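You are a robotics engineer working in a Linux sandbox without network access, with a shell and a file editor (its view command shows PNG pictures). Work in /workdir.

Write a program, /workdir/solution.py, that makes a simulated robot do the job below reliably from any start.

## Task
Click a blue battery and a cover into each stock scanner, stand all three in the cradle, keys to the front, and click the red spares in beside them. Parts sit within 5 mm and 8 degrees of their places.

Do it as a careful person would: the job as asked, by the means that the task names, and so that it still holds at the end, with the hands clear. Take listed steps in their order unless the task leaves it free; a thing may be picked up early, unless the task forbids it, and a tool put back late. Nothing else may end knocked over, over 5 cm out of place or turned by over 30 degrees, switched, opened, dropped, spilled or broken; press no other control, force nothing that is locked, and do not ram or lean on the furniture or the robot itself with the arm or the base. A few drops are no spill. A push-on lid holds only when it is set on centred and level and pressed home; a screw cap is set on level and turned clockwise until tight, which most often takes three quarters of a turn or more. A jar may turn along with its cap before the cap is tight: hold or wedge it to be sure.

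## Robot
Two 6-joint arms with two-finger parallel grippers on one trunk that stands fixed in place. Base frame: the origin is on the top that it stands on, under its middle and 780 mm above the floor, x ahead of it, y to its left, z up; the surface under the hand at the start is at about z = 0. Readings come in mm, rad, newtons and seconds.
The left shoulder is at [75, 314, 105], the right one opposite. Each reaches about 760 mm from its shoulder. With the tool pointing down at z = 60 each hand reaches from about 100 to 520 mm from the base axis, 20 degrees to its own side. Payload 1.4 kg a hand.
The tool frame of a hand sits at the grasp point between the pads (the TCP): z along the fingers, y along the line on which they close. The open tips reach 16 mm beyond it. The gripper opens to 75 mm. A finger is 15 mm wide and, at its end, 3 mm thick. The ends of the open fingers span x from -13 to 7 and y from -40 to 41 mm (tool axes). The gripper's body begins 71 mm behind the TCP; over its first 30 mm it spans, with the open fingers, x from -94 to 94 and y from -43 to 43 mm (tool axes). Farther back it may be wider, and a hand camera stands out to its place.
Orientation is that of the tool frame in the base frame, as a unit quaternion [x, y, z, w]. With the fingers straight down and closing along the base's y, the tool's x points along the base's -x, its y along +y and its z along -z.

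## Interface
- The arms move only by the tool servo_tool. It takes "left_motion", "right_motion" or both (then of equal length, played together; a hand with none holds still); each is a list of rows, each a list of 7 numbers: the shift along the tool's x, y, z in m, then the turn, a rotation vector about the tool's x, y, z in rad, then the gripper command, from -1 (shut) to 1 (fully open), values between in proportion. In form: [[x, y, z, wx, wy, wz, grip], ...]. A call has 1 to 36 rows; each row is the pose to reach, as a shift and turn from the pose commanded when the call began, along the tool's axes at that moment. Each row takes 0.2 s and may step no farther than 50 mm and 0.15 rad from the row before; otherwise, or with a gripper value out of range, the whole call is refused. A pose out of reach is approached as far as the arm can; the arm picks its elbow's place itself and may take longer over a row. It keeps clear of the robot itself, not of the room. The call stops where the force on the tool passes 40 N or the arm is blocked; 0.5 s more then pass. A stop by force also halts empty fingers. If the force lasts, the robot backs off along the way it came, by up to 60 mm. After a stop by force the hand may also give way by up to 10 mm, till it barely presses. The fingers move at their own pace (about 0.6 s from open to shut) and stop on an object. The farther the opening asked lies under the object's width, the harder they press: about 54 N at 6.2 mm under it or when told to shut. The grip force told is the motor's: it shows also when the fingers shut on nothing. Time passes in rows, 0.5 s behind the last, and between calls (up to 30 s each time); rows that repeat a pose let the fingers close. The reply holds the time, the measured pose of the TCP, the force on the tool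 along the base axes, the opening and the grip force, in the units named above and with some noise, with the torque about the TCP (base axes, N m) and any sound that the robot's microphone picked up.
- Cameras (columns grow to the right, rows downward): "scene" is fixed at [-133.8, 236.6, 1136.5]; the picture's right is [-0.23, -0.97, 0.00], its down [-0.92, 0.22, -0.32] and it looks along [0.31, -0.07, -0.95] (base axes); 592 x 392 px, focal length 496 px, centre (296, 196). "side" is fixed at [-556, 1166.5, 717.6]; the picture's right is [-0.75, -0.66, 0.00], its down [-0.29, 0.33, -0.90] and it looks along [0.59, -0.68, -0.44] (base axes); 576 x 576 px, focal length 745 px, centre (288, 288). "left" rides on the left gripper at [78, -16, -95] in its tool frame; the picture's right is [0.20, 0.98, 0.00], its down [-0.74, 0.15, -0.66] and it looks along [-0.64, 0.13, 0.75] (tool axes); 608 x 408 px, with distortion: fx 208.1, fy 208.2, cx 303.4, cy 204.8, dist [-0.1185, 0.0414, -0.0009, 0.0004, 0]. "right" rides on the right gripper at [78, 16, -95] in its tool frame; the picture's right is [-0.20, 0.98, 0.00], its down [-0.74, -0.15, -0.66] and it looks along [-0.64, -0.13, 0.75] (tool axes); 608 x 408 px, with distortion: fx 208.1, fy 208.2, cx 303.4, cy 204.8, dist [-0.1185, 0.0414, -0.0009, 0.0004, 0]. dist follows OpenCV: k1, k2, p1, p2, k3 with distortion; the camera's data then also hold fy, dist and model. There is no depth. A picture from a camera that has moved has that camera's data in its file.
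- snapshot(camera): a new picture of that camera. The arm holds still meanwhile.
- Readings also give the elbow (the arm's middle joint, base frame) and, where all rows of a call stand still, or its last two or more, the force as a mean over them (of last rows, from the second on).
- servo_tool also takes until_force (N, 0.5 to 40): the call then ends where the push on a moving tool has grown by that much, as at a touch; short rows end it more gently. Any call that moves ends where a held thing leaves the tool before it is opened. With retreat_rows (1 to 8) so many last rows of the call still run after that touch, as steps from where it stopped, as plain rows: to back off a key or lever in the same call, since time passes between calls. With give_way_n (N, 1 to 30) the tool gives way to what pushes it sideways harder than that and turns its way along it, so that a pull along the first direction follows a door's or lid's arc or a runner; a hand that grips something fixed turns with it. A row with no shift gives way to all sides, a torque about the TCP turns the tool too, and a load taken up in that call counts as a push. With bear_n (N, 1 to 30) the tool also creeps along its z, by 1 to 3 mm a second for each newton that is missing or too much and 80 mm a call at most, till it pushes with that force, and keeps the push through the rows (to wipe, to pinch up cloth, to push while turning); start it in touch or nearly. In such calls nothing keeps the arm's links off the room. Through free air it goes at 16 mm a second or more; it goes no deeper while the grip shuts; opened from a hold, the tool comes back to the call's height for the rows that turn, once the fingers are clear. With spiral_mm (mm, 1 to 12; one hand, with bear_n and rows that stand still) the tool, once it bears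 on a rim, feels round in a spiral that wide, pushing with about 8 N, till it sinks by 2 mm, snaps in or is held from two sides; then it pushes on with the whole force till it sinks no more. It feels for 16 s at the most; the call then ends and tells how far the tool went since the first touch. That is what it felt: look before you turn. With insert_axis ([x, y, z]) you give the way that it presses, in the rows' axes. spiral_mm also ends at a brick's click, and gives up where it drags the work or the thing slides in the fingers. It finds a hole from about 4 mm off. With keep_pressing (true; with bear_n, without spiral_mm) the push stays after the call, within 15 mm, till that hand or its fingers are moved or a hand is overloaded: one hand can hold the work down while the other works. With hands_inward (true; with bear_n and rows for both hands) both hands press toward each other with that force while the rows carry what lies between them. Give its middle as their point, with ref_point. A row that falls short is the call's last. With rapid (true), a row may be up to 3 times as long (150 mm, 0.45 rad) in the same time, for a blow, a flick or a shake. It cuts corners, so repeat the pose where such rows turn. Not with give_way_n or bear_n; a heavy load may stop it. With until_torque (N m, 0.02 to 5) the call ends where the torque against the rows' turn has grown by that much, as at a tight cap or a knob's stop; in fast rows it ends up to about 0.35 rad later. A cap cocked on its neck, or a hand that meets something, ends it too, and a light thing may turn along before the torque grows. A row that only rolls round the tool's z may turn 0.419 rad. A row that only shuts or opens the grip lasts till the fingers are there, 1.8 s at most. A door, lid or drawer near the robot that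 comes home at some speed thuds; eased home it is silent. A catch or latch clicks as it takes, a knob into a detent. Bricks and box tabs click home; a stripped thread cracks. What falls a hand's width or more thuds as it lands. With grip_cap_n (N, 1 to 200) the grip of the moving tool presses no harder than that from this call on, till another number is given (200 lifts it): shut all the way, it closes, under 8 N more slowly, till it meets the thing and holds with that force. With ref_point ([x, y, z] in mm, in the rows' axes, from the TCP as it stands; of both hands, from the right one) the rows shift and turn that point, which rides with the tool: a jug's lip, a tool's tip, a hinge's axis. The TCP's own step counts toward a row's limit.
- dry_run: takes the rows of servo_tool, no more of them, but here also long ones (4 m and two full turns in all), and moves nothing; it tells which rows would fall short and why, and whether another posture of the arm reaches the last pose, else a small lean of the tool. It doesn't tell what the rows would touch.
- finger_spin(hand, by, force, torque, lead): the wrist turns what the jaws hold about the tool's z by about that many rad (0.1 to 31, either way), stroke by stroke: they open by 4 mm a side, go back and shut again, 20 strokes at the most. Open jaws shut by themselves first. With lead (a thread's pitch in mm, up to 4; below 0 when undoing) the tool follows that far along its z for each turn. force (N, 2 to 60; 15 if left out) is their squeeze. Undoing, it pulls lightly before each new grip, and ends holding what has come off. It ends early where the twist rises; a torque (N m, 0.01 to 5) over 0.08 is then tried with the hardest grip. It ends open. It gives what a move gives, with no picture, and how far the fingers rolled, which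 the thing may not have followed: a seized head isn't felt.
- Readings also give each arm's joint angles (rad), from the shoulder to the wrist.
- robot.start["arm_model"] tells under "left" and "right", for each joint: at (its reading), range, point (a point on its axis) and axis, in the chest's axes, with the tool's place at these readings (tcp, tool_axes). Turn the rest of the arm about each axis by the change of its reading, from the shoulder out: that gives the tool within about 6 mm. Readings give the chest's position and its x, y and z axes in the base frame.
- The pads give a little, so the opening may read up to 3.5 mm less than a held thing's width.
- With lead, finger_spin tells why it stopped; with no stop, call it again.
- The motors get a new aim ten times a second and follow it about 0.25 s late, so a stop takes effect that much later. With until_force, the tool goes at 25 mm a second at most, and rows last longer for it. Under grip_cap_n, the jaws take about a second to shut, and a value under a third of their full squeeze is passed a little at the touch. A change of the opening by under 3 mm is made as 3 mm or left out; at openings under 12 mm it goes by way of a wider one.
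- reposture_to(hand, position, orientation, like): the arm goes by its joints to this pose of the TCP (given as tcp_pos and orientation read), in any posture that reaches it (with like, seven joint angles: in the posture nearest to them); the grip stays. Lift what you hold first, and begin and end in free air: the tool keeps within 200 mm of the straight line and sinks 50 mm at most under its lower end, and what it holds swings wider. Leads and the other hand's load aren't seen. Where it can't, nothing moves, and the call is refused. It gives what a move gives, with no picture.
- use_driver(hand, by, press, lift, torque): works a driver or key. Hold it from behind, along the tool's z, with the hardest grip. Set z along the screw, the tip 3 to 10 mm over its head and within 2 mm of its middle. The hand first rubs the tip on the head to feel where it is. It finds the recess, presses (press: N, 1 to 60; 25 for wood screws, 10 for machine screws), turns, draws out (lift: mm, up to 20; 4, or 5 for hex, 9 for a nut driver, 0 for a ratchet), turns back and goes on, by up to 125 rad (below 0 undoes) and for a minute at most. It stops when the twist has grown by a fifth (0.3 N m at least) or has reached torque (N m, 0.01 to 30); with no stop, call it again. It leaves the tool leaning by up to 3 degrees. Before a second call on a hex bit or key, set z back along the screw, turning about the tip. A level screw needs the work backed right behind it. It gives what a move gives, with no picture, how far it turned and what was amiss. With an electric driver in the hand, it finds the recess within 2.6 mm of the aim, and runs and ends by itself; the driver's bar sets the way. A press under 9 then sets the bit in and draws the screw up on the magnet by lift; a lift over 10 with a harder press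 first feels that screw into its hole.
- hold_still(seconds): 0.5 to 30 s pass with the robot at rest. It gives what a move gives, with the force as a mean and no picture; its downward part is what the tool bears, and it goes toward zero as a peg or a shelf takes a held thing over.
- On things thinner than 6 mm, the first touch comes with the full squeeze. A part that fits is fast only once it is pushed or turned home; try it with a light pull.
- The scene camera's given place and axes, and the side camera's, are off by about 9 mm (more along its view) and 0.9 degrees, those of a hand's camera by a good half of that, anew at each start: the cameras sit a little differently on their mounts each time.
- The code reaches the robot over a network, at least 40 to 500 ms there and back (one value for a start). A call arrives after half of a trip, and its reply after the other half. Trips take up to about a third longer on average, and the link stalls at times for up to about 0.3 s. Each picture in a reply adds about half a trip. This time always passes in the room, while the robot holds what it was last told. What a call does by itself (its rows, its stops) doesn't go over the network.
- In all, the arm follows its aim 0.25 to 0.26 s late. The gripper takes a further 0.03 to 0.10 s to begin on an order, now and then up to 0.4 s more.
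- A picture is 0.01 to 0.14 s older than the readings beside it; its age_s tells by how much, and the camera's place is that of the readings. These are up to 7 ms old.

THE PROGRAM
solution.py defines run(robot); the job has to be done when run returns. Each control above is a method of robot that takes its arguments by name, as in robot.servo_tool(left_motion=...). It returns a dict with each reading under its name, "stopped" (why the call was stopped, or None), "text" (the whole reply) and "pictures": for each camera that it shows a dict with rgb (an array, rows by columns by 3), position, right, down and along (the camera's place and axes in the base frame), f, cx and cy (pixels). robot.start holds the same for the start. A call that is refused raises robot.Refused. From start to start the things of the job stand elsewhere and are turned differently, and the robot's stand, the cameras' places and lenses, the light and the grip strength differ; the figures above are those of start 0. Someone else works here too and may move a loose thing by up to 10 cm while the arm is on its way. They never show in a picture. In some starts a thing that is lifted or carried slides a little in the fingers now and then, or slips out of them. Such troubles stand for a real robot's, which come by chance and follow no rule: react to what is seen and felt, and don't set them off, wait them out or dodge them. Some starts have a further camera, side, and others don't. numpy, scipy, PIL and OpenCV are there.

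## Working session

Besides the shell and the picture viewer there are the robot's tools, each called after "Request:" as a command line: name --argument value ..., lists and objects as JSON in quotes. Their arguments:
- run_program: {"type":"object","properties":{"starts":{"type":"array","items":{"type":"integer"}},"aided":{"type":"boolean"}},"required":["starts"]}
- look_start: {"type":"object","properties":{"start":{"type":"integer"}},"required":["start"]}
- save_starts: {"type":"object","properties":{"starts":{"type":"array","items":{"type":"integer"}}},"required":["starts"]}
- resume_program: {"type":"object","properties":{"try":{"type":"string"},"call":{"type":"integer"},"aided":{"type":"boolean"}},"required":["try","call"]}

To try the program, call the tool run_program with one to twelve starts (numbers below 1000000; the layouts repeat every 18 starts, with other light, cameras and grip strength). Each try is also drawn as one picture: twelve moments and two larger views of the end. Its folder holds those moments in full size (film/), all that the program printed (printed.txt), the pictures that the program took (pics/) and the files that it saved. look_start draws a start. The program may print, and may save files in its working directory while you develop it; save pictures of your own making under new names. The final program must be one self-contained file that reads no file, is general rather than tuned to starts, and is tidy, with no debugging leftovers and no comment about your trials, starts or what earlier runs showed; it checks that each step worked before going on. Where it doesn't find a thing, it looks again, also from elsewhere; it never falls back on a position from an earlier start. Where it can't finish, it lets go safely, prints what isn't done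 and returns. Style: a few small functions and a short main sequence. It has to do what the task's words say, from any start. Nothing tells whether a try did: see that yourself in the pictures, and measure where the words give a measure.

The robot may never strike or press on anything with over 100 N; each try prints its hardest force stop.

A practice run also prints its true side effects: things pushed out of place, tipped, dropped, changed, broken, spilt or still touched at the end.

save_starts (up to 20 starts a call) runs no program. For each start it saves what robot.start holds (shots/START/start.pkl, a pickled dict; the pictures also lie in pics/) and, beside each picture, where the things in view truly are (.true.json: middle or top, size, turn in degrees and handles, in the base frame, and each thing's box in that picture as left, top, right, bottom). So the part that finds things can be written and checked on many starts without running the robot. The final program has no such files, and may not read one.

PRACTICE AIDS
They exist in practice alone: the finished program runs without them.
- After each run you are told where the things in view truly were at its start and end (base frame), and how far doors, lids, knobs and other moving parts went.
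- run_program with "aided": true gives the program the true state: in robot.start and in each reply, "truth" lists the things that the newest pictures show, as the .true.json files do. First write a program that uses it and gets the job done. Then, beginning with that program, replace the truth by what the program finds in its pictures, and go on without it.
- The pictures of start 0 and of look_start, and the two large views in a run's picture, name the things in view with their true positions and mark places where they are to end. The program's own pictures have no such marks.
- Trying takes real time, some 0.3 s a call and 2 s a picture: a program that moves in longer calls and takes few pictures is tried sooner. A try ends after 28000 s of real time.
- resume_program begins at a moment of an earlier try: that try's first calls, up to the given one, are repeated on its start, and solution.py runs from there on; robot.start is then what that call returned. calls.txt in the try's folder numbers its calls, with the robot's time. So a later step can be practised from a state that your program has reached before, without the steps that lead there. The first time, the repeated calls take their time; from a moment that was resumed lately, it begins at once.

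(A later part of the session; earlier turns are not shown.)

```bash
cd /workdir/dev && cat src/p3.py
```

```text
# ---------------------------------------------------------------- the map

# Room left for other things round the work, in the cradle's frame: behind, left and right.
MARGINS = [((302, -900, -8), (600, 900, 42)), ((338, -900, -8), (600, 900, 250)),
           ((318, -900, -8), (600, -572, 210)), ((100, 422, -8), (600, 900, 92)),
           ((-40, -900, -8), (50, -575, 72))]


class Part:
    def __init__(self, kind, T):
        self.kind, self.pose, self.share = kind, T, 0
        self.in_hand, self.lost, self.laid_out = None, False, False


class Hand(Arm):
    """An arm with its camera."""

    def __init__(self, robot, side):
        super().__init__(robot, side)
        self.given_mount, self.finger_pictures, self.as_gripped = self.mount, [], None

    @property
    def camera(self):
        return self.tool @ self.mount

    @property
    def holding(self):
        span = self.load.kind.size[np.abs(self.load.in_hand[1, :3]).argmax()]
        return -9 < self.value("width") - span < 4

    def send(self, steps, **options):
        stopped = super().send(steps, **options)
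        if self.load and not self.holding:
            raise Trouble(f"the {self.load.kind.name} is not in the fingers")
        return stopped

    def hold(self, part, T):
        """Note that the fingers have a part that is at T."""
        self.load = part
        self.as_gripped = part.in_hand = inv(self.tool) @ T

    def calibrate(self, picture):
        """Find where the camera really sits from the open fingers, seen on many backgrounds."""
        self.finger_pictures.append(picture["rgb"])
        view = View({**picture, "rgb": np.mean(self.finger_pictures, 0)})
        sight = view.fit(finger_edges(75), inv(self.given_mount), (4, 4, 4, .3, .3, .3))
        if sight.share > .45:
            self.mount = inv(sight.pose)

    def view(self):
        """A new picture, without the fingers and the load; checks how the load sits."""
        picture = self.robot.snapshot(camera=self.side)["pictures"][self.side]
        width = self.value("width")
        if width > 74.5 and len(self.finger_pictures) < 8:
            self.calibrate(picture)
        view = View(picture)
        for solid in gripper_solids(width):
            view.hide(apply(inv(self.mount), solid))
        if self.load:
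            self.check_load(view)
            view.hide(apply(inv(self.mount) @ self.load.in_hand, self.load.kind.hull))
        return view

    def check_load(self, view):
        """A load may sink a little in the fingers; any other slide has to show clearly."""
        part, expected = self.load, inv(self.mount) @ self.as_gripped
        across, down = np.abs([self.as_gripped[1, :3], (self.tool @ self.as_gripped)[2, :3]])
        sunk = view.find(part.kind, expected, np.r_[.25 + .75 * across + 2 * down, 1 - across / 2])
        depths = (0,) if sunk.share > .75 else (0, 14, 28)
        slid = best_of(view.find(part.kind, inv(self.mount) @ pose(depth * Z) @ self.as_gripped,
                                 np.r_[7 - 5 * across, 2 + 8 * across]) for depth in depths)
        say('inhand', part.kind.name, '%.2f' % sunk.share, six(inv(expected) @ sunk.pose), '%.2f' % slid.share, six(inv(expected) @ slid.pose))  # dev
        if slid.share > max(.55, sunk.share + .15):
            self.as_gripped = part.in_hand = self.mount @ slid.pose
        elif sunk.share > .45:
            part.in_hand = self.mount @ sunk.pose


class Bench:
    """The hands and the parts. A Kalman filter keeps joint errors and part poses in agreement."""

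    LYING = [0, 1, 2, 5]

    def __init__(self, robot):
        self.hands = self.left, self.right = Hand(robot, "left"), Hand(robot, "right")
        self.parts, self.in_cradle, self.frame = [], [], None
        self.doubt = np.diag(np.tile(np.r_[Arm.STEADY_ERROR, Arm.POSTURE_ERROR], 2) ** 2)

    def all(self, *kinds):
        return [part for part in self.parts if part.kind in kinds and part.share]

    @property
    def cradle(self):
        return best_of(self.all(CRADLE))

    def slots(self, part):
        return 24 + 4 * self.parts.index(part) + np.arange(4)

    def add(self, kind, T):
        self.parts.append(Part(kind, T))
        self.doubt = np.pad(self.doubt, (0, 4))
        self.place(self.parts[-1], T)
        return self.parts[-1]

    def place(self, part, T):
        """Start afresh on a part that lies at about T."""
        part.pose, part.in_hand = flat((*T[:2, 3], 6), heading(T[:3, 0])), None
        slots = self.slots(part)
        self.doubt[slots], self.doubt[:, slots] = 0, 0
        self.doubt[slots, slots] = np.array([60, 60, 5, 20 * DEG]) ** 2

    def observe(self, hand, part, sight):
        """Take in a sight of a part, unless it disagrees with what is known."""
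        arm, slots = 12 * self.hands.index(hand) + np.arange(12), self.slots(part)
        T, noise = hand.camera @ sight.pose, sight.covariance + np.diag([0, 0, 0, 1, 1, 0]) * (DEG / 4) ** 2
        if part.kind.yaws is HALF_TURN and (inv(part.pose) @ T)[0, 0] < 0:
            T, noise = T @ flat(0 * Z, 180), noise * np.outer([-1, -1, 1] * 2, [-1, -1, 1] * 2)
        miss, H = motion(inv(part.pose) @ T), np.zeros((6, len(self.doubt)))
        H[:, arm] = -np.tile(adjoint(inv(T)) @ hand.jacobian(hand.joints), 2)
        H[self.LYING, slots] = 1
        kept, fresh = np.ones(len(self.doubt)), np.zeros(len(self.doubt))
        kept[arm[6:]], fresh[slots] = hand.nearness, np.array([.7, .7, .5, .3 * DEG]) ** 2
        for play in (0, 1, 2) if sight.share > .55 else (0,):
            fresh[arm[6:]] = (Arm.POSTURE_ERROR ** 2 * (1.02 - hand.nearness ** 2)
                              + (play * Arm.PLAY) ** 2)
            doubt = self.doubt * np.outer(kept, kept) + np.diag(fresh)
            weight = inv(H @ doubt @ H.T + noise * (1 + play))
            if miss @ weight @ miss < 25:
                break
        else:
            say('  obs REJECTED', part.kind.name, xyzw(part.pose), 'miss', six(inv(part.pose) @ T), 'chi %.0f' % (miss @ weight @ miss))  # dev
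            return False
        say('  obs', part.kind.name, xyzw(part.pose), 'miss', six(inv(part.pose) @ T), 'chi %.0f' % (miss @ weight @ miss), play, 'dq', hand.offsets / DEG)  # dev
        gain = doubt @ H.T @ weight
        self.doubt, change = doubt - gain @ H @ doubt, gain @ miss
        hand.errors[1] *= hand.nearness
        hand.checked_at = hand.value("joint angles")
        for one, step in zip(self.hands, change[:24].reshape(2, 2, 6)):
            one.errors += step
        for one, step in zip(self.parts, change[24:].reshape(-1, 4)):
            one.pose = one.pose @ flat(step[:3], step[3] / DEG)
        part.lost = False
        return True

    def update(self, hand, part, sight):
        """Take in a sight of a part that may have been moved; false unless it lies flat."""
        if self.observe(hand, part, sight):
            return True
        self.place(part, hand.camera @ sight.pose)
        return self.observe(hand, part, sight)

    def view(self, hand):
        view = hand.view()
        for kind, seat in self.in_cradle:
            if kind is CLOSED:
                view.hide(apply(inv(hand.camera) @ self.cradle.pose @ seat, kind.hull))
        return view

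    def spot(self, hand, view, kind, middle, radius):
        """Sights of a kind round middle, the best first."""
        low, high = np.subtract(middle[:2], radius), np.add(middle[:2], radius)
        guesses = view.candidates(kind, inv(hand.camera) @ pose(6 * Z), low, high, 6)
        if kind.yaws is FULL_TURN:
            guesses += [T @ flat(0 * Z, 180) for T in guesses]
        sights, found = [view.find(kind, T, (5, 5, 5, 2, 2, 4)) for T in guesses], []
        for sight in sorted(sights, key=lambda sight: -sight.share):
            if sight.share > .68 and not any(overlap(kind, sight.pose, one.pose) for one in found):
                found.append(sight)
        return found

    def owner(self, kind, T):
        """The known part that lies where a part of this kind was seen, if any."""
        for part in self.parts:
            if (part.share and not part.lost and part.in_hand is None and part.kind is not CARD
                    and overlap(part.kind, part.pose, T, .7 if part.kind is kind else .5)):
                return part

    def note(self, hand, view, kind, middle, radius):
        """Enter all parts of a kind that a view shows round middle."""
        for sight in self.spot(hand, view, kind, middle, radius):
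            T = hand.camera @ sight.pose
            twins = [part for part in self.all(kind) if part.lost or kind.yaws is SQUARE]
            part = self.owner(kind, T) or (twins[0] if twins else self.add(kind, T))
            say(' note', kind.name, '%.2f' % sight.share, xyzw(T))  # dev
            take_in = self.update if sight.share > part.share or part.lost else self.observe
            if part.kind is kind and take_in(hand, part, sight):
                part.share = max(part.share, sight.share)

    def track(self, hand, part):
        """A further look at a part that has just been located; false if it doesn't show."""
        sight = self.view(hand).find(part.kind, inv(hand.camera) @ part.pose, (2, 2, 2, 1, 1, 1))
        say('track', part.kind.name, '%.2f' % sight.share)  # dev
        return sight.share > .45 and self.observe(hand, part, sight)

    def locate(self, hand, part):
        """Look at a part; it may have been moved."""
        view = self.view(hand)
        sight = view.find(part.kind, inv(hand.camera) @ part.pose, (6, 6, 5, 1.5, 1.5, 4))
        say('locate', part.kind.name, '%.2f' % sight.share)  # dev
        if sight.share > .5 and self.observe(hand, part, sight):
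            return
        for sight in [sight] if sight.share > .75 else self.spot(
                hand, view, part.kind, part.pose[:3, 3], 130):
            if (self.owner(part.kind, hand.camera @ sight.pose) in (part, None)
                    and self.update(hand, part, sight)):
                return
        part.lost = True
        raise Trouble(f"the {part.kind.name} is not where it was")

    def obstacles(self, *but):
        """The top, the mast, the parts, and those margins of the work that no part lies in."""
        boxes = [box(np.eye(4), (-500, -1200, -200), (1200, 1200, 0)),
                 box(np.eye(4), (-80, -55, 0), (30, 55, 900))]
        parts = [part for part in self.parts if part.share and part.in_hand is None]
        parts += [Part(kind, self.cradle.pose @ seat) for kind, seat in self.in_cradle]
        if self.frame is not None:
            used = np.vstack([apply(p.pose, p.kind.hull) for p in parts if p.kind is not CARD])
            margins = [box(self.frame, *margin) for margin in MARGINS]
            boxes += [margin for margin in margins if distance(used, [margin]).min() > 6]
        return boxes + [(part.pose @ part.kind.solid[0], part.kind.solid[1])
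                        for part in parts if part not in but]

    def go(self, hand, target, *but):
        hand.travel(target, self.obstacles(*but))

    def look_out(self, hand, bearing, radius, tilt, kinds):
        """Look for parts from a place round the arm's base, if there is a way to it."""
        target = hand_pose(hand.around(bearing, radius, 150), bearing, tilt)
        with contextlib.suppress(NoRoom):
            self.go(hand, target)
            view, ahead = self.view(hand), target[:3, 2] / -target[2, 2]
            for kind in kinds:
                self.note(hand, view, kind, target[:3, 3] + 160 * ahead, 190)

    def survey(self, hand, wanted, lookouts):
        """Look from one place after another until the wanted numbers of parts are known."""
        for lookout in lookouts:
            if any(sum(not part.lost for part in self.all(kind)) < count
                   for kind, count in wanted.items()):
                self.look_out(hand, *lookout, wanted)

    def search(self, hand, part):
        """Look for a lost part from several sides of its last known place."""
        for turn, back in ((0, 40), (50, 60), (-50, 60), (0, 140), (0, -60), (90, 0), (-90, 0)):
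            side = flat((*part.pose[:2, 3], 0), hand.bearing(part.pose[:3, 3]) + turn)
            with contextlib.suppress(NoRoom):
                self.go(hand, side @ hand_pose((-back, 0, 150), 0, 10))
                view = self.view(hand)
                sight = view.find(part.kind, inv(hand.camera) @ part.pose, (8, 8, 5, 2, 2, 4))
                if sight.share < .6 or not self.observe(hand, part, sight):
                    self.note(hand, view, part.kind, part.pose[:3, 3], 190)
            if not part.lost:
                return
        if part.kind is not CRADLE:
            part.share = 0
        raise Trouble(f"the {part.kind.name} cannot be found")


def overlap(kind, a, b, share=.7):
    return np.all(np.abs((inv(a) @ b)[:2, 3]) < share * kind.size[:2])
```

```bash
cd /workdir/dev && cat src/p4.py
```

```text
# ---------------------------------------------------------------- handling

ENOUGH, PLENTY = 2, 6
SPOTS = [flat((x, -283, 0), -90) for x in (-38, 36, -122)]
HAND_OVER = hand_pose((-25, -260, 122), 90, 65) @ inv(hand_pose((15, 0, 18), 180))
BY_THE_TOP = pose((-58, 0, 10), -Y * 90 * DEG) @ hand_pose(0 * Z, 0, 20)
LOOKOUTS = {"left": [(70, 230, 20), (52, 330, 25), (45, 300, 15), (60, 380, 20), (90, 230, 15),
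                     (50, 200, 10)],
            "right": [(35, 260, 10), (15, 400, 20), (15, 300, 10), (25, 180, 0), (25, 380, 10),
                      (5, 380, 10), (45, 200, 10), (0, 230, 5), (60, 280, 10)]}


def grasps(kind):
    """Poses of the hand in a part's frame, each with its opening, the handiest first."""
    height, shifts, yaws, tilts = {
        BATTERY: (25, [0], (0, 180, 90, -90), (0, 10, 20)),
        SPARE: (27, [0], (90, -90, 0, 180), (0, 10, 20, 35, 42)),
        COVER: (24, [0], (0, 180), (0, 10, 20)),
        CLOSED: (18, (15, 30), (180, 0), (0, 10, 20)),
    }.get(kind, (18, (0, -20, 20), (0, 180), (0, 10, 20, 30)))
    return [(hand_pose((shift, 0, height + tilt / 20), yaw, tilt),
             kind.size[0 if yaw % 180 else 1] + 11)
            for tilt, shift, yaw in itertools.product(tilts, shifts, yaws)]


def choose(bench, hand, options, ways, *but):
    """Of (hand pose, opening) options, one with room on and over all places of a way, or None."""
    boxes, best, most = bench.obstacles(*but)[1:], None, ENOUGH
    for option, places in itertools.product(options, ways):
        room = PLENTY
        for height, place in itertools.product((0, 45), places):
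            room = min(room, hand.room(pose(height * Z) @ place @ option[0], boxes, option[1]))
            if room < most:
                break
        else:
            best, most = option, room
        if most == PLENTY:
            break
    return best


def approach(bench, hand, part, target, opening):
    """Hover over a pose in a part's frame; false if the part turns out to have been moved."""
    planned = part.pose
    bench.go(hand, pose(45 * Z) @ part.pose @ target)
    hand.grip(opening)
    for height in (25, 21):
        if height == 25 or not bench.track(hand, part):
            bench.locate(hand, part)
        if max(gap(planned, part.pose)) > 12:
            return False
        hand.settle(pose(height * Z) @ part.pose @ target)
    return True


def take(bench, hand, part, grasp, opening):
    """Pick a part up; false if it has to be planned anew."""
    if not approach(bench, hand, part, grasp, opening):
        return False
    hand.line(part.pose @ grasp, until_force=12)
    if gap(hand.tool, part.pose @ grasp)[0] > 9:
        hand.line(part.pose @ grasp, until_force=12)
    if gap(hand.tool, part.pose @ grasp)[0] > 9:
        raise Trouble(f"the fingers do not get round the {part.kind.name}")
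    hand.settle(part.pose @ grasp)
    say('grasp', part.kind.name, six(grasp), six(inv(part.pose @ grasp) @ hand.tool))  # dev
    hand.hold(part, part.pose)
    hand.grip(0)
    hand.view()
    hand.shift(35 * Z)
    hand.view()
    return True


def let_go(bench, hand):
    """Open the fingers and lift them clear."""
    part, hand.load = hand.load, None
    bench.place(part, hand.tool @ part.in_hand)
    hand.grip(min(75, hand.value("width") + 12))
    hand.shift(50 * Z)


def put(bench, hand, place):
    part = hand.load
    bench.go(hand, pose(45 * Z) @ place @ inv(part.in_hand))
    hand.view()
    hand.settle(pose(28 * Z) @ place @ inv(part.in_hand))
    hand.line(pose(-16 * Z) @ place @ inv(part.in_hand), until_force=8)
    say('put', six(inv(place) @ hand.tool @ part.in_hand))  # dev
    let_go(bench, hand)
    bench.locate(hand, part)


def is_free(bench, part, place):
    return distance(apply(place, part.kind.hull), bench.obstacles(part)[1:]).min() > ENOUGH


def pull_out(bench, hand, part):
    """Slide a scanner, by the fingertips on its back, to where the fingers have room for it."""
    for length, slant in itertools.product((-90, 90, -150, 150), (.35, -.35, 0)):
        way = length * np.array([1, slant, 0])
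        tips = SEAT + np.sign(way) * (12, 5, 0) + (part.kind is not EMPTY) * (part.kind.size - SEAT) * Z
        touches = [(hand_pose(tips, yaw, tilt) @ pose(turn=X * roll * DEG) @ pose(-16 * Z), 0)
                   for roll, tilt, yaw in itertools.product((0, 15, -15), (0, 15, 30), (0, 180))]
        places = [part.pose @ pose(way * share) for share in (1, .5, 0)]
        if (all(is_free(bench, part, place) for place in places[:2])
                and choose(bench, hand, grasps(part.kind), [places[:1]], part)
                and (touch := choose(bench, hand, touches, [places], part))):
            break
    else:
        raise Trouble(f"there is no room for the fingers at the {part.kind.name}")
    say('pull', way, six(touch[0]))  # dev
    hand.grip(30)
    if approach(bench, hand, part, touch[0], 30):
        hand.grip(0)
        hand.line(pose(-8 * Z) @ part.pose @ touch[0], until_force=5)
        say('pull touch', six(inv(part.pose) @ hand.tool @ inv(touch[0])))  # dev
        start = hand.tool[:3, 3]
        hand.shift(part.pose[:3, :3] @ way, stride=6, bear_n=2)
        say('pull end', six(inv(part.pose) @ hand.tool @ inv(touch[0])))  # dev
        bench.place(part, pose(hand.tool[:3, 3] - start) @ part.pose)
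        hand.shift(60 * Z)
        hand.grip(65)
        bench.locate(hand, part)


def pick(bench, hand, part, goal, *but):
    """Pick a part up so that it can be set at goal; pull it out or turn it first if need be."""
    for _ in range(6):
        if part.lost:
            bench.search(hand, part)
        ways = [(part.pose, place) for place in part.kind.alike(goal)]
        if option := choose(bench, hand, grasps(part.kind), ways, part, *but):
            if take(bench, hand, part, *option):
                return
        elif choose(bench, hand, grasps(part.kind), [[part.pose]], part):
            turn_round(bench, hand, part, goal)
        else:
            pull_out(bench, hand, part)
    raise Trouble(f"the {part.kind.name} cannot be picked up")


def turn_round(bench, hand, part, goal):
    """Lay a part down in a free place, headed more as it is needed at goal."""
    middles = [(bench.frame @ spot)[:3, 3] for spot in SPOTS] + [part.pose[:3, 3]]
    for turn, middle in itertools.product((0, 30, -30, 60, -60), middles):
        place = flat(middle, heading(goal[:3, 1]) - 90 + turn)
        if is_free(bench, part, place) and (option := choose(
                bench, hand, grasps(part.kind), [(part.pose, place)], part)):
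            if take(bench, hand, part, *option):
                put(bench, hand, place)
            return
    raise Trouble(f"there is no room to turn the {part.kind.name}")


def fetch(bench, hand, kind, goal, *but):
    """Pick up the handiest part of a kind, unless the hand holds one already."""
    def choices():
        return [part for part in bench.all(kind) if not (part.laid_out and kind is EMPTY)]

    if not hand.load:
        if not choices():
            bench.survey(hand, {kind: len(bench.all(kind)) + 1}, LOOKOUTS[hand.side])
        if not choices():
            raise Trouble(f"no {kind.name} is to be seen")
        part = min(choices(), key=lambda part: (
            not part.lost, norm(part.pose[:2, 3] - (goal if kind is CLOSED else hand.base)[:2, 3])))
        pick(bench, hand, part, goal, *but)
    return hand.load


def lower(bench, hand, host, seat, heights):
    """Bring the load over a seat of host by sight and set it in."""
    def over(height):
        return pose(height * Z) @ host.pose @ seat @ inv(hand.load.in_hand)

    if host.lost:
        bench.search(hand, host)
    for _ in range(3):
        planned = host.pose
        bench.go(hand, over(heights[0]))
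        bench.locate(hand, host)
        if max(gap(planned, host.pose)) < 15:
            break
    for height in heights[1:-1]:
        hand.settle(over(height), .6)
        bench.track(hand, host)
        true_offset(host, hand, seat)  # dev
    hand.settle(over(heights[-1]), .6)
    say('over', six(inv(host.pose @ seat) @ hand.tool @ hand.load.in_hand))  # dev
    hand.line(over(-6), until_force=6)
    say('touch', six(inv(host.pose @ seat) @ hand.tool @ hand.load.in_hand))  # dev
    if (hand.tool - over(0))[2, 3] > 2.5:
        hand.bear(8, 4, spiral_mm=4)
        say('spiral', six(inv(host.pose @ seat) @ hand.tool @ hand.load.in_hand))  # dev
    return (hand.tool - over(0))[2, 3]


def click_in(bench, hand, host, seat):
    """Press the load home on a seat of host and let go; false, with it in hand, if no click."""
    part, clicks, pressed = hand.load, hand.clicks, 6
    seat = max(part.kind.alike(seat), key=lambda seat: hand.room(
        host.pose @ seat @ inv(part.in_hand), bench.obstacles(host)[1:], 60))
    lower(bench, hand, host, seat, (80, 45, 20, 9, 8))
    for force in (14, 22, 30):
        if hand.clicks == clicks and force == 22:
            hand.bear(10, 4, spiral_mm=3)
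            say('spiral', six(inv(host.pose @ seat) @ hand.tool @ hand.load.in_hand))  # dev
        if hand.clicks == clicks:
            hand.bear(pressed := force, 12)
            say('pressed', six(inv(host.pose @ seat) @ hand.tool @ hand.load.in_hand))  # dev
    hand.shift(.45 * pressed * Z)
    print(part.kind.name, part.pose[:2, 3].round(), 'on', bench.parts.index(host), hand.clicks > clicks, pressed)  # dev
    if hand.clicks == clicks:
        hand.shift(45 * Z)
        return False
    let_go(bench, hand)
    part.share = 0
    return True


def park(bench, hand):
    bearing = 65 if hand is bench.left else 10
    bench.go(hand, hand_pose(hand.around(bearing, 230, 150), bearing, 10))


def recover(bench):
    """After a trouble: note what was dropped and lift the hands clear."""
    for hand in bench.hands:
        if hand.load and not hand.holding:
            hand.load.lost = True
            let_go(bench, hand)
        elif hand.tool[2, 3] < 90:
            hand.shift((90 - hand.tool[2, 3]) * Z)


# ---------------------------------------------------------------- the job

def explore(bench):
    left, right = bench.hands
    bench.survey(left, {EMPTY: 3}, LOOKOUTS["left"][:2])
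    bench.survey(left, {CRADLE: 1, CARD: 1},
                 [(-20, 180, 10), (0, 200, 15), (-40, 200, 10), (20, 180, 10), (-10, 160, 20)])
    if not (bench.all(CRADLE) and bench.all(CARD)):
        raise Trouble("the cradle and the card are not both to be seen")
    bench.frame = bench.cradle.pose
    bench.survey(left, {EMPTY: 3}, LOOKOUTS["left"][2:])
    bench.look_out(right, 66, 380, 25, [CRADLE])
    bench.survey(right, {BATTERY: 3, SPARE: 2, COVER: 3}, LOOKOUTS["right"])
    bench.frame = bench.cradle.pose
    park(bench, right)
    for part in bench.parts: say('MAP', part.kind.name, xyzw(part.pose), '%.2f' % part.share)  # dev


def lay_out(bench, spot):
    """The left hand brings a scanner to where both hands reach it."""
    scanner = fetch(bench, bench.left, EMPTY, bench.frame @ spot)
    put(bench, bench.left, bench.frame @ spot)
    scanner.laid_out = True


def fit(bench, kind, before, after):
    """The right hand clicks a part into a scanner, trying one scanner after the other."""
    park(bench, bench.left)
    hosts = bench.all(before)
    if not hosts:
        raise Trouble(f"no {before.name} is to be seen")
    fetch(bench, bench.right, kind, hosts[0].pose @ pose(SEAT), hosts[0])
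    for host in hosts:
        if click_in(bench, bench.right, host, pose(SEAT)):
            host.kind = after
            return
    raise Trouble(f"the {kind.name} does not click")


def hand_over(bench):
    """The right hand raises a scanner upright; the left takes it by its top, from the keys' side."""
    left, right = bench.hands
    goal = bench.frame @ HAND_OVER
    park(bench, left)
    scanner = fetch(bench, right, CLOSED, goal)
    bench.go(right, goal @ inv(scanner.in_hand))
    right.view()
    held = right.tool @ scanner.in_hand
    left.grip(75)
    bench.go(left, held @ BY_THE_TOP @ pose(-80 * Z))
    for back, doubt in ((45, 10), (25, 3), (0, 3), (0, 3)):
        share, seen, _ = left.view().find(CLOSED, inv(left.camera) @ held, np.repeat((doubt, doubt / 3), 3))
        say('keys %.2f' % share, six(inv(held) @ left.camera @ seen))  # dev
        if share < .6:
            left.line(left.tool @ pose(-60 * Z))
            raise Trouble("the scanner is not seen in the right hand")
        held = left.camera @ seen
        left.settle(held @ BY_THE_TOP @ pose(-back * Z))
    if not 45 < left.grip(0) < 58:
        left.grip(75)
        left.line(left.tool @ pose(-60 * Z))
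        raise Trouble("the left hand has missed the scanner")
    right.load = None
    left.hold(scanner, held)
    right.grip(75)
    right.line(right.tool @ pose(-50 * Z))
    park(bench, right)


def stand(bench, pocket):
    """Stand a scanner in a pocket of the cradle, keys to the front."""
    left, seat = bench.left, pose(pocket + 43 * Z, Y * 90 * DEG) @ pose(-10.25 * Z)
    if not left.load:
        hand_over(bench)
    scanner = left.load
    left.view()
    if lower(bench, left, bench.cradle, seat, (55, 42, 38)) > 6:
        left.shift(50 * Z)
        raise Trouble("the scanner does not go into its pocket")
    let_go(bench, left)
    scanner.share = 0
    bench.in_cradle.append((CLOSED, seat))


def add_spare(bench):
    """The right hand clicks a spare into a free bay of the cradle."""
    park(bench, bench.left)
    bays = [pose(bay) for bay in BAYS if all(gap(pose(bay), seat)[0] > 1 for _, seat in bench.in_cradle)]
    fetch(bench, bench.right, SPARE, bench.cradle.pose @ bays[0], bench.cradle)
    for bay in bays:
        if click_in(bench, bench.right, bench.cradle, bay):
            bench.in_cradle.append((SPARE, bay))
            return
    raise Trouble("the red spare does not click")


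def clear_away(bench, hand):
    """Set down what the hand still holds and take it clear of the work."""
    if hand.load:
        with contextlib.suppress(NoRoom):
            bench.go(hand, pose(45 * Z) @ hand.load.pose @ inv(hand.load.in_hand))
        hand.shift(-hand.tool[2, 3] * Z, until_force=8)
        let_go(bench, hand)
    park(bench, hand)


def attempt(bench, step, *details):
    for _ in range(5):
        try:
            say('STEP', step.__name__)  # dev
            step(bench, *details)
            return True
        except (Trouble, bench.left.robot.Refused) as trouble:
            say('TROUBLE', trouble)  # dev
            print(f"{step.__name__}: {trouble}")
            recover(bench)
    return False


def run(robot):
    bench = Bench(robot)
    steps = ([(explore,)] + [(lay_out, spot) for spot in SPOTS]
             + [(fit, BATTERY, EMPTY, LOADED)] * 3 + [(fit, COVER, LOADED, CLOSED)] * 3
             + [(stand, pocket) for pocket in POCKETS] + [(add_spare,)] * 2)
    bench, steps = resumed(robot, bench, steps)  # dev
    while steps and attempt(bench, *steps[0]):
        steps.pop(0)
        bench.left_to_do = len(steps)  # dev
    print("not done:", [step[0].__name__ for step in steps])
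    for hand in bench.hands:
        attempt(bench, clear_away, hand)
```

```bash
cd /workdir/dev && cat src/tail.py dv.py t41.py t42.py
```

```text
# ================= dev instrumentation
import pickle as _pk, time as _tm, traceback as _tb
np.set_printoptions(suppress=True, precision=1, linewidth=220)
_LOG = []; _OUT = open('dev.txt', 'w'); _S = dict(n=0, truth=[], pic=None)
def say(*a):
    print('[%d]' % _S['n'], *a, file=_OUT, flush=True)
class _Proxy:
    def __init__(s, robot):
        s._r = robot; s.start = robot.start; s.Refused = robot.Refused; _S['truth'] = robot.start.get('truth') or []
    def __getattr__(s, name):
        def call(**kw):
            _checkpoint(); _S['n'] += 1
            r = getattr(s._r, name)(**kw)
            if name == 'snapshot':
                _S['pic'] = (_S['n'], kw['camera'])
                if r.get('truth'): _S['truth'] = r['truth']
                if r.get('heard'): say('   heard in snapshot', r['heard'])
                _LOG.append(dict(n=_S['n'], name=name, kw=kw, truth=r.get('truth'), pic={k: v for k, v in r['pictures'][kw['camera']].items() if k != 'rgb'}))
            else:
                _LOG.append(dict(n=_S['n'], name=name, kw=kw, r={k: v for k, v in r.items() if k not in ('pictures', 'truth')}))
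                extra = [l for l in r['text'].split('\n') if not l.startswith(('time_s', 'left_', 'right_', 'chest', 'left joints', 'right joints', 'stops so far'))]
                extra = [l.replace('the force on the tool changed by as much as was asked; the commanded pose now lies on the row\'s line, as far along as the tool got', 'TOUCH') for l in extra]
                opts = {k: v for k, v in kw.items() if 'motion' not in k and k != 'insert_axis'}
                h = 'left' if 'left_motion' in kw else 'right'
                if extra or r.get('stopped') or opts:
                    say('   ', h, 't=%.0f' % r['time_s'], opts, 'p', r[h + '_tcp_pos'], 'F', r[h + '_ft_force'], 'w', r[h + '_width'], '|', ' / '.join(extra)[:400])
            return r
        return call
def six(T): return motion(T) * (1, 1, 1, 1 / DEG, 1 / DEG, 1 / DEG)
def xyzw(T): return np.r_[T[:3, 3], heading(T[:3, 0])]
def truth(*keys):
    return [(t['name'][-7:], t['centre'], t.get('yaw'), t.get('tilt')) for t in _S['truth'] if any(k in t['name'] for k in keys) and 'cradle' not in t['name']]
_NAMES = {'blue': 'scanner battery', 'red': 'spare battery', 'cover': 'battery cover', 'cradle': 'scanner cradle'}
def true_of(kind, T):
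    name = _NAMES.get(kind.name.split()[0], 'stock scanner'); c = apply(T, [kind.size * Z / 2])[0]
    ts = [t for t in _S['truth'] if t['name'] == name]
    return min(ts, key=lambda t: norm(np.array(t['centre']) - c)) if ts else None
def true_offset(host, hand, seat):
    L = hand.tool @ hand.load.in_hand; a, b = true_of(host.kind, host.pose), true_of(hand.load.kind, L)
    if not (a and b): return
    yaw = a['yaw'] + 90; yaw += 180 * round((heading(host.pose[:3, 0]) - yaw) / 180)
    H = flat((*a['centre'][:2], a['foot_top_z'][0]), yaw); h = 25 if hand.load.kind is CLOSED else hand.load.kind.size[2]
    est = apply(inv(host.pose) @ L, [h / 2 * Z])[0]; true = apply(inv(H), [b['centre']])[0]
    say('TRUE', hand.load.kind.name, 'true-est', true - est, 'tilt', b.get('tilt'), 'dyaw %.0f' % ((b['yaw'] - a['yaw'] + 45) % 90 - 45), 'est', six(inv(host.pose @ seat) @ L))
_fit = View.fit
def _logged_fit(self, edges, T, spread):
    out = _fit(self, edges, T, spread)
    name, look = next(((k, i) for k, v in globals().items() if isinstance(v, Kind) for i, e in enumerate(v.looks) if e is edges), (None, 0))
    if name or out.share > 0:
        _LOG.append(dict(n=_S['n'], name='fit', pic=_S['pic'], kind=name, look=look, edges=None if name else edges, T0=T, spread=spread, T=out.pose, cov=out.covariance, share=out.share))
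    return out
View.fit = _logged_fit
_view = Hand.view
def _logged_view(self):
    v = _view(self)
    _LOG.append(dict(n=_S['n'], name='view', side=self.side, tool=self.tool, mount=self.mount, errors=self.errors.copy(), reply={k: x for k, x in self.reply.items() if k not in ('pictures', 'truth')}))
    return v
Hand.view = _logged_view
import copy as _cp, glob as _gl
_STATES = {}; _init = Bench.__init__
def _bench_init(self, robot):
    _init(self, robot); _S['bench'] = self
Bench.__init__ = _bench_init
def _enc(v, b):
    if isinstance(v, Kind): return ('KIND', next(k for k, x in globals().items() if x is v))
    if isinstance(v, Part): return ('PART', b.parts.index(v)) if v in b.parts else None
    if isinstance(v, Arm): return ('HAND', b.hands.index(v))
    if isinstance(v, (list, tuple)): return [_enc(x, b) for x in v]
    if isinstance(v, np.ndarray): return np.float32(v) if v.size > 999 else v.copy()
    if isinstance(v, dict): return {k: _enc(x, b) for k, x in v.items() if k not in ('pictures', 'truth')}
    return v
def _dec(v, b):
    if isinstance(v, tuple) and len(v) == 2 and isinstance(v[0], str): return {'KIND': globals(), 'PART': b.parts, 'HAND': b.hands}[v[0]][v[1]]
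    if isinstance(v, list): return [_dec(x, b) for x in v]
    if isinstance(v, np.ndarray) and v.dtype == np.float32: return np.float64(v)
    return v
def _checkpoint():
    b = _S.get('bench')
    if b is None: return
    skip = ('robot', 'finger_pictures', 'hands', 'parts', 'left', 'right', 'twists', 'limits', 'pivots', 'axes', 'zero', 'home', 'other', 'bench')
    d = lambda o: {k: _enc(v, b) for k, v in vars(o).items() if k not in skip}
    _STATES[_S['n']] = dict(bench=d(b), hands=[d(h) for h in b.hands], parts=[d(p) for p in b.parts])
def restore(robot, pattern, n):
    L = _pk.load(open(sorted(_gl.glob('/workdir/runs/' + pattern + '/log.pkl'))[-1], 'rb')); st = L['states'][n]
    robot.start = _S['start'] = L['start']; _S['n'] = n
    b = Bench(robot); b.parts += [Part(None, None) for _ in st['parts']]
    for o, d in zip([b, *b.hands, *b.parts], [st['bench'], *st['hands'], *st['parts']]):
        vars(o).update({k: _dec(v, b) for k, v in d.items()})
    for h in b.hands: h.finger_pictures = [None] * 99
    return b
def resumed(robot, bench, steps):
    if not RESUME: return bench, steps
    b = restore(robot, *RESUME)
    return b, steps[-getattr(b, 'left_to_do', len(steps)):]
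_main = run
def run(robot):
    t0 = _tm.process_time()
    try:
        _main(_Proxy(robot))
    except BaseException:
        say(_tb.format_exc()); print(_tb.format_exc()[-600:])
    finally:
        say('cpu', _tm.process_time() - t0)
        _checkpoint(); st = dict(_S.get('start') or robot.start)
        st['pictures'] = {k: {a: x for a, x in p.items() if a != 'rgb'} for k, p in st.get('pictures', {}).items()}
        _pk.dump(dict(start=st, log=_LOG, states=_STATES), open('log.pkl', 'wb'))
import mk; mk.load()
from sol import *
import vis0,pickle,time,types
from vis0 import sheet
np.set_printoptions(suppress=True,precision=2,linewidth=200)
UPRIGHT=CLOSED
KIND={'stock scanner':EMPTY,'scanner battery':BATTERY,'spare battery':SPARE,'battery cover':COVER,'scanner cradle':CRADLE}
def tp(t): return flat((t['centre'][0],t['centre'][1],t['foot_top_z'][0]),t['yaw']+90)
def overlay(v,items,s=2,gain=1.5,raw=None):
    im=cv2.resize(np.clip((v.image if raw is None else raw)*gain,0,255).astype(np.uint8),None,fx=s,fy=s,interpolation=cv2.INTER_CUBIC)
    h=cv2.resize(v.hidden,None,fx=s,fy=s)>.5; im[h^cv2.erode(h.astype(np.uint8),np.ones((3,3))).astype(bool)]=(255,0,255)
    for (e,T),col in zip(items,[(0,255,0),(255,60,60),(0,200,255),(255,255,255)]*9):
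        for u in (v.lay_out(e,T)[1]+.5)*s-.5: cv2.circle(im,tuple(np.round(u*16).astype(int)),14,col,-1,cv2.LINE_AA,4)
    return im
import glob,json
from PIL import Image
def loadrun(pat):
    d=sorted(glob.glob('/workdir/runs/'+pat))[-1]; L=pickle.load(open(d+'/log.pkl','rb')); L['dir']=d; return L
def getview(L,n):
    e=next(e for e in L['log'] if e['n']==n and e['name']=='snapshot'); cam=e['kw']['camera']
    p=dict(e['pic'],rgb=np.array(Image.open(sorted((f for f in glob.glob(L['dir']+'/pics/*.png') if '/000_' not in f),key=lambda f:int(f.split('/')[-1].split('_')[0]))[snaps(L).index(n)-len(snaps(L))]).convert('RGB')))
    v=View(p); v.raw=p['rgb']; v.truth=e['truth']
    w=next((x for x in L['log'] if x['n']==n and x['name']=='view'),None)
    if w:
        v.tool,v.mount,v.side,v.info=w['tool'],w['mount'],w['side'],w
        for s in gripper_solids(w['reply'][cam+'_width']): v.hide(apply(inv(v.mount),s))
    return v
def snaps(L): return [e['n'] for e in L['log'] if e['name']=='snapshot']
def offline(pat,n,pics=False):
    """the bench as it was after call n"""
    import sol,re
    src=open('/workdir/dev/src/tail.py').read()
    ns=dict(vars(sol)); import pickle as _pk, glob as _gl
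    ns.update(_pk=_pk,_gl=_gl,_S={})
    exec(src[src.index('def _dec('):src.index('def _checkpoint')]+src[src.index('def restore('):src.index('def resumed')],ns)
    return ns['restore'](types.SimpleNamespace(),pat,n)
def why(b,hand,target,opening,*but):
    j,miss=hand.solve(target,reserve=.09); bx=b.obstacles(*but)[1:]
    c=[hand.clearance(j,[x],opening) for x in bx]; k=int(np.argmin(c))
    return 'miss %.1f'%miss,j.round(2),'room %.1f'%c[k],bx[k][0][:3,3].round(),bx[k][1]
# dropped-part search on logged pictures: t41.py RUN KIND x y n...
from dv import *
import sys
L=loadrun(sys.argv[1]); kind=globals()[sys.argv[2]]; mid=np.array([*map(float,sys.argv[3:5]),6]); ims=[]
def guesses(kind,middle,radius,n=30000):
    rests=np.array(RESTS)[RANDOM.choice(6,n,p=(.4,.2,.15,.15,.05,.05))]
    lean=pose(turn=RANDOM.normal(size=(n,3))*(1,1,0)*RANDOM.uniform(0,25*DEG,(n,1)))
    place=middle*(1,1,0)+RANDOM.uniform(-1,1,(n,3))*(radius,radius,0)+Z*(4+RANDOM.exponential(8,(n,1)))
    return pose(place,Z*RANDOM.uniform(0,2*np.pi,(n,1)))@kind.resting(lean@rests)
for n in map(int,sys.argv[5:]):
    if n not in snaps(L): continue
    v=getview(L,n); cam=v.tool@v.mount; t=time.time()
    c=v.candidates(kind,inv(cam)@guesses(kind,mid,130),np.array([5,5,5,7,7,7]),12); t1=time.time()-t
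    ss=sorted((v.find(kind,T,(3,3,3,4,4,4)) for T in c),key=lambda s:-s.support)
    print(n,'%.1f %.1f'%(t1,time.time()-t),[(round(float(s.share),2),int(s.support),*apply(cam@s.pose,[kind.size*Z/2])[0].round().astype(int).tolist(),int(np.arccos((cam@s.pose)[2,2])/DEG)) for s in ss[:4]])
    ims.append(overlay(v,[(kind.looks[0],s.pose) for s in ss[:1]],s=1,gain=1.2,raw=v.raw.astype(float))[:300])
while len(ims)%3: ims.append(ims[0]*0)
Image.fromarray(np.vstack([np.hstack(ims[i:i+3]) for i in range(0,len(ims),3)])).save('/tmp/a.png')
# flat survey regression against the truth
from dv import *
import sys
def guesses(kind,middle,radius,n=20000):
    place=middle*(1,1,0)+RANDOM.uniform(-1,1,(n,3))*(radius,radius,0)+6*Z
    return pose(place,Z*RANDOM.uniform(-1,1,(n,1))*(np.pi if kind not in (CRADLE,CARD) else .4))
NAME={EMPTY:'stock scanner',BATTERY:'scanner battery',SPARE:'spare battery',COVER:'battery cover',CRADLE:'scanner cradle',CARD:'leaflet'}
tot={}
for d in sorted(glob.glob('/workdir/runs/'+sys.argv[1])):
    L=loadrun(d.split('/')[-1]); end=next(int(l[1:l.index(']')]) for l in open(d+'/dev.txt') if 'STEP lay_out' in l)
    for n in snaps(L):
        if n>end: break
        v=getview(L,n); cam=v.tool@v.mount; mid=v.tool[:3,3]+160*v.tool[:3,2]/-v.tool[2,2]
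        for name in {e['kind'] for e in L['log'] if e['name']=='fit' and e['pic'][0]==n and e['kind']}:
            kind=globals()[name]; t=time.time()
            def dedupe(ss):
                out=[]
                for s in sorted(ss,key=lambda s:-s[0]):
                    if s[0]>.68 and all(norm(s[1][:3,3]-o[1][:3,3])>35 for o in out): out.append(s)
                return out
            old=dedupe([(e['share'],e['T']) for e in L['log'] if e['name']=='fit' and e['pic'][0]==n and e['kind']==name])
            c=v.candidates(kind,inv(cam)@guesses(kind,mid,190),np.array([6,6,0,0,0,6.]),15)
            cs=[]
            for T in c:
                if all(max(gap(T,o))>20 for x in cs for o in kind.alike(x)): cs.append(T)
            new=dedupe([v.find(kind,T,(5,5,5,2,2,4))[:2] for T in cs[:6]])
            both=sum(any(norm(a[1][:3,3]-b[1][:3,3])<15 for b in new) for a in old)
            r=tot.setdefault(name,np.zeros(5)); r+=(both,len(old)-both,len(new)-both,1,time.time()-t)
            if len(old)!=both or len(new)!=both: print(d[-8:],n,name,'old',[(round(float(a),2),*(cam@T)[:2,3].astype(int).tolist()) for a,T in old],'new',[(round(float(a),2),*(cam@T)[:2,3].astype(int).tolist()) for a,T in new])
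print(tot)
```

View /workdir/start0/pics/000_scene.png

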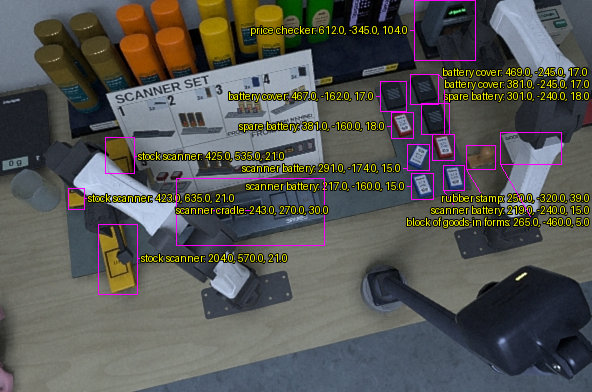

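```bash
cd /workdir && ls runs | tail -20; nproc; cat dev/tr.py; ls runs/024*/ | head -20
```

```text
016_start6
017_start6
018_start6
019_start6
020_start6
021_start4
021_start6
022_start1
022_start2
022_start3
022_start6
023_start3
024_start0
024_start10
024_start11
024_start12
024_start5
024_start7
024_start8
024_start9
2
# truth at snapshots:  tr.py RUN from to key
from dv import *
import sys
L=loadrun(sys.argv[1]); a,b=map(int,sys.argv[2:4]); last=None
for e in L['log']:
    if e['name']=='snapshot' and a<=e['n']<=b and e['truth']:
        cur=[(t['name'][:2]+t['name'][-3:],*[int(x) for x in t['centre']],t.get('yaw'),t.get('tilt')) for t in e['truth'] if any(k in t['name'] for k in sys.argv[4:])]
        print(e['n'],*[c for c in cur if not last or c not in last]); last=cur
runs/024_start0/:
calls.txt
dev.txt
film
film.png
log.pkl
pics
printed.txt
solution.py

runs/024_start10/:
calls.txt
dev.txt
film
film.png
log.pkl
pics
printed.txt
solution.py
```

View /workdir/runs/024_start7/film.png

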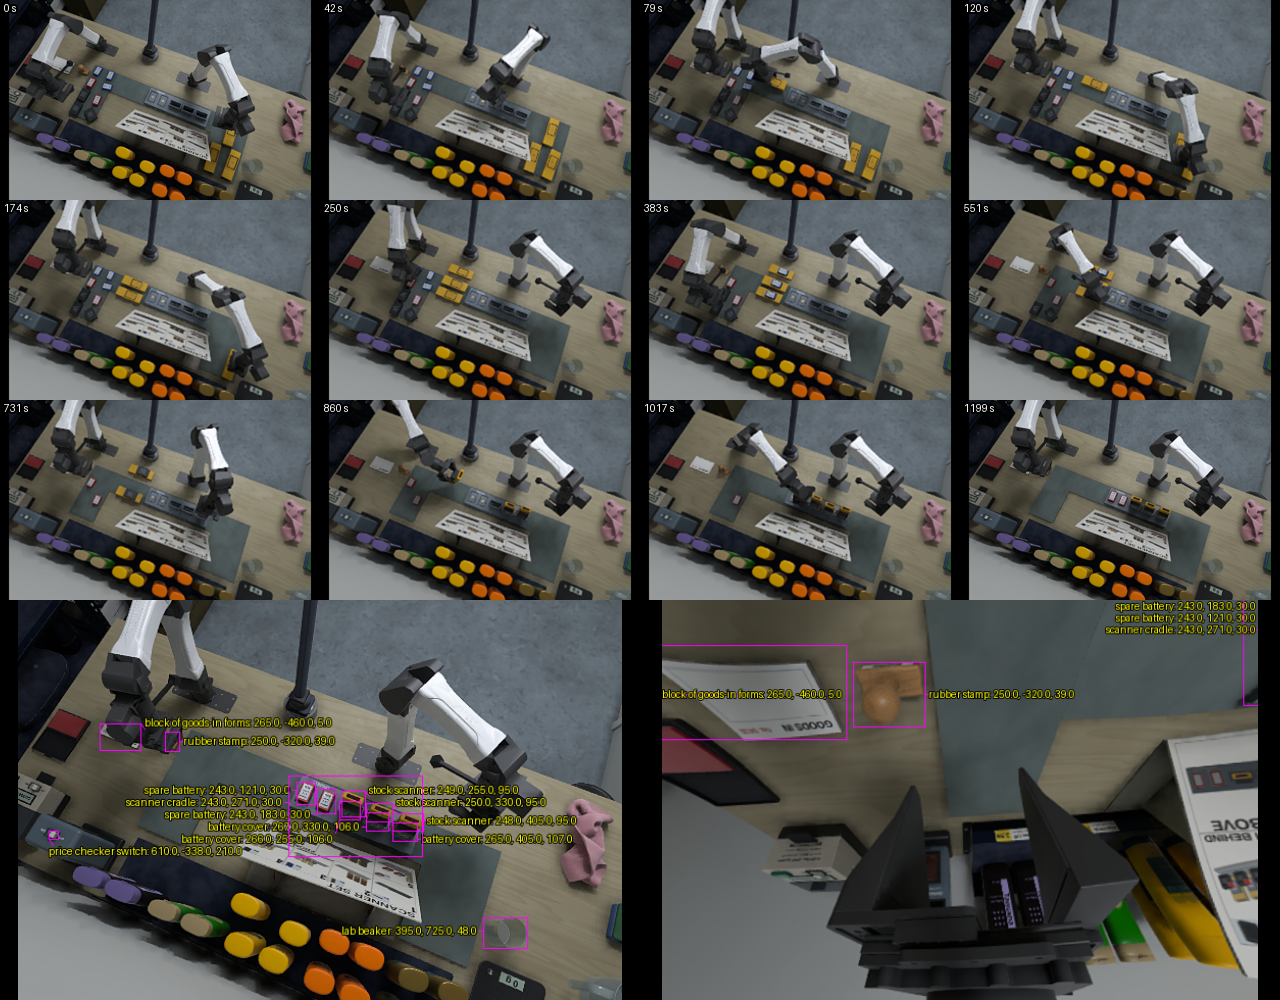

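```bash
cd /workdir && cat runs/024_start7/printed.txt | tail -30; tail -3 runs/024_start7/dev.txt; tail -2 runs/024_start7/calls.txt; for s in 0 5 7 8 9 10 11 12; do grep "MAP" runs/024_start$s/dev.txt | grep -E "cradle|card|empty" | cut -d' ' -f3- | tr '\n' ';'; echo; done
```

```text
blue battery [ 242. -243.] on 0 True 6
blue battery [ 239. -161.] on 1 True 6
blue battery [ 306. -145.] on 2 True 14
cover [ 404. -246.] on 0 False 30
cover [ 404. -246.] on 1 False 30
cover [ 403. -246.] on 2 True 22
cover [ 491. -246.] on 0 True 14
cover [ 492. -151.] on 1 True 6
red spare [221. -12.] on 3 True 22
red spare [ 403. -158.] on 3 False 30
add_spare: the red spare does not click
red spare [ 403. -158.] on 3 False 30
add_spare: the red spare does not click
red spare [ 403. -157.] on 3 True 6
not done: []
[693] STEP clear_away
[694] STEP clear_away
[695] cpu 81.160300901
694 1192.7 s servo_tool
695 1198.8 s servo_tool
empty scanner [206.1 571.2   7.4   5.5] 0.84;empty scanner [427.7 636.1   3.   -4. ] 0.85;empty scanner [428.  534.8   4.5   1.3] 0.82;cradle [248.9 272.3   7.7   0.2] 0.94;card [327.9 265.6   4.8   1.6] 1.00;
empty scanner [218.3 587.5   8.6  41.9] 0.87;empty scanner [436.1 522.8   3.9   1.7] 0.85;empty scanner [432.5 623.4   2.7  -3.4] 0.79;cradle [246.1 267.4   8.7  -0.2] 0.88;card [314.  248.3   5.6  -0.9] 1.00;
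empty scanner [275.5 585.3   7.7   0.2] 0.85;empty scanner [436.8 634.3   5.7  -3.8] 0.86;empty scanner [437.8 533.8   6.    1.3] 0.75;cradle [259.1 269.5   9.1  -0.1] 0.94;card [349.5 263.8   6.1   2.7] 0.90;
empty scanner [ 218.   571.2    7.2 -154.6] 0.92;empty scanner [430.4 539.2   6.8   2.5] 0.87;empty scanner [427.7 640.    5.   -2.8] 0.86;cradle [252.9 272.1   8.8   1. ] 0.93;card [341.5 243.6   5.9   3.1] 1.00;
empty scanner [225.9 596.8   7.6 142.2] 0.80;empty scanner [420.9 516.4   6.6   0.8] 0.83;empty scanner [421.  617.9   4.1  -4.7] 0.81;cradle [256.  267.6   8.   -0. ] 0.93;card [328.5 266.6   4.8  -0.1] 1.00;
empty scanner [414.7 643.4   3.   -2.7] 0.83;empty scanner [416.9 541.6   4.1   2.8] 0.80;empty scanner [197.9 595.5   8.2  25.3] 0.76;cradle [238.5 271.3   7.4   1.2] 0.92;card [306.6 244.4   5.    1.8] 1.00;
empty scanner [221.4 590.6   8.8 160.3] 0.82;empty scanner [445.7 522.4   5.8   1. ] 0.85;empty scanner [395.1 630.1   6.3   4.3] 0.83;cradle [256.2 268.8   8.6  -0.5] 0.97;card [342.  230.2   5.6   3.2] 1.00;
empty scanner [280.3 588.    5.8  91.3] 0.84;empty scanner [417.8 641.3   2.5  -2.6] 0.84;empty scanner [420.  539.7   4.6   2.6] 0.78;cradle [242.1 273.5   7.7   1. ] 0.92;card [318.7 248.8   4.9  -2. ] 1.00;
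```

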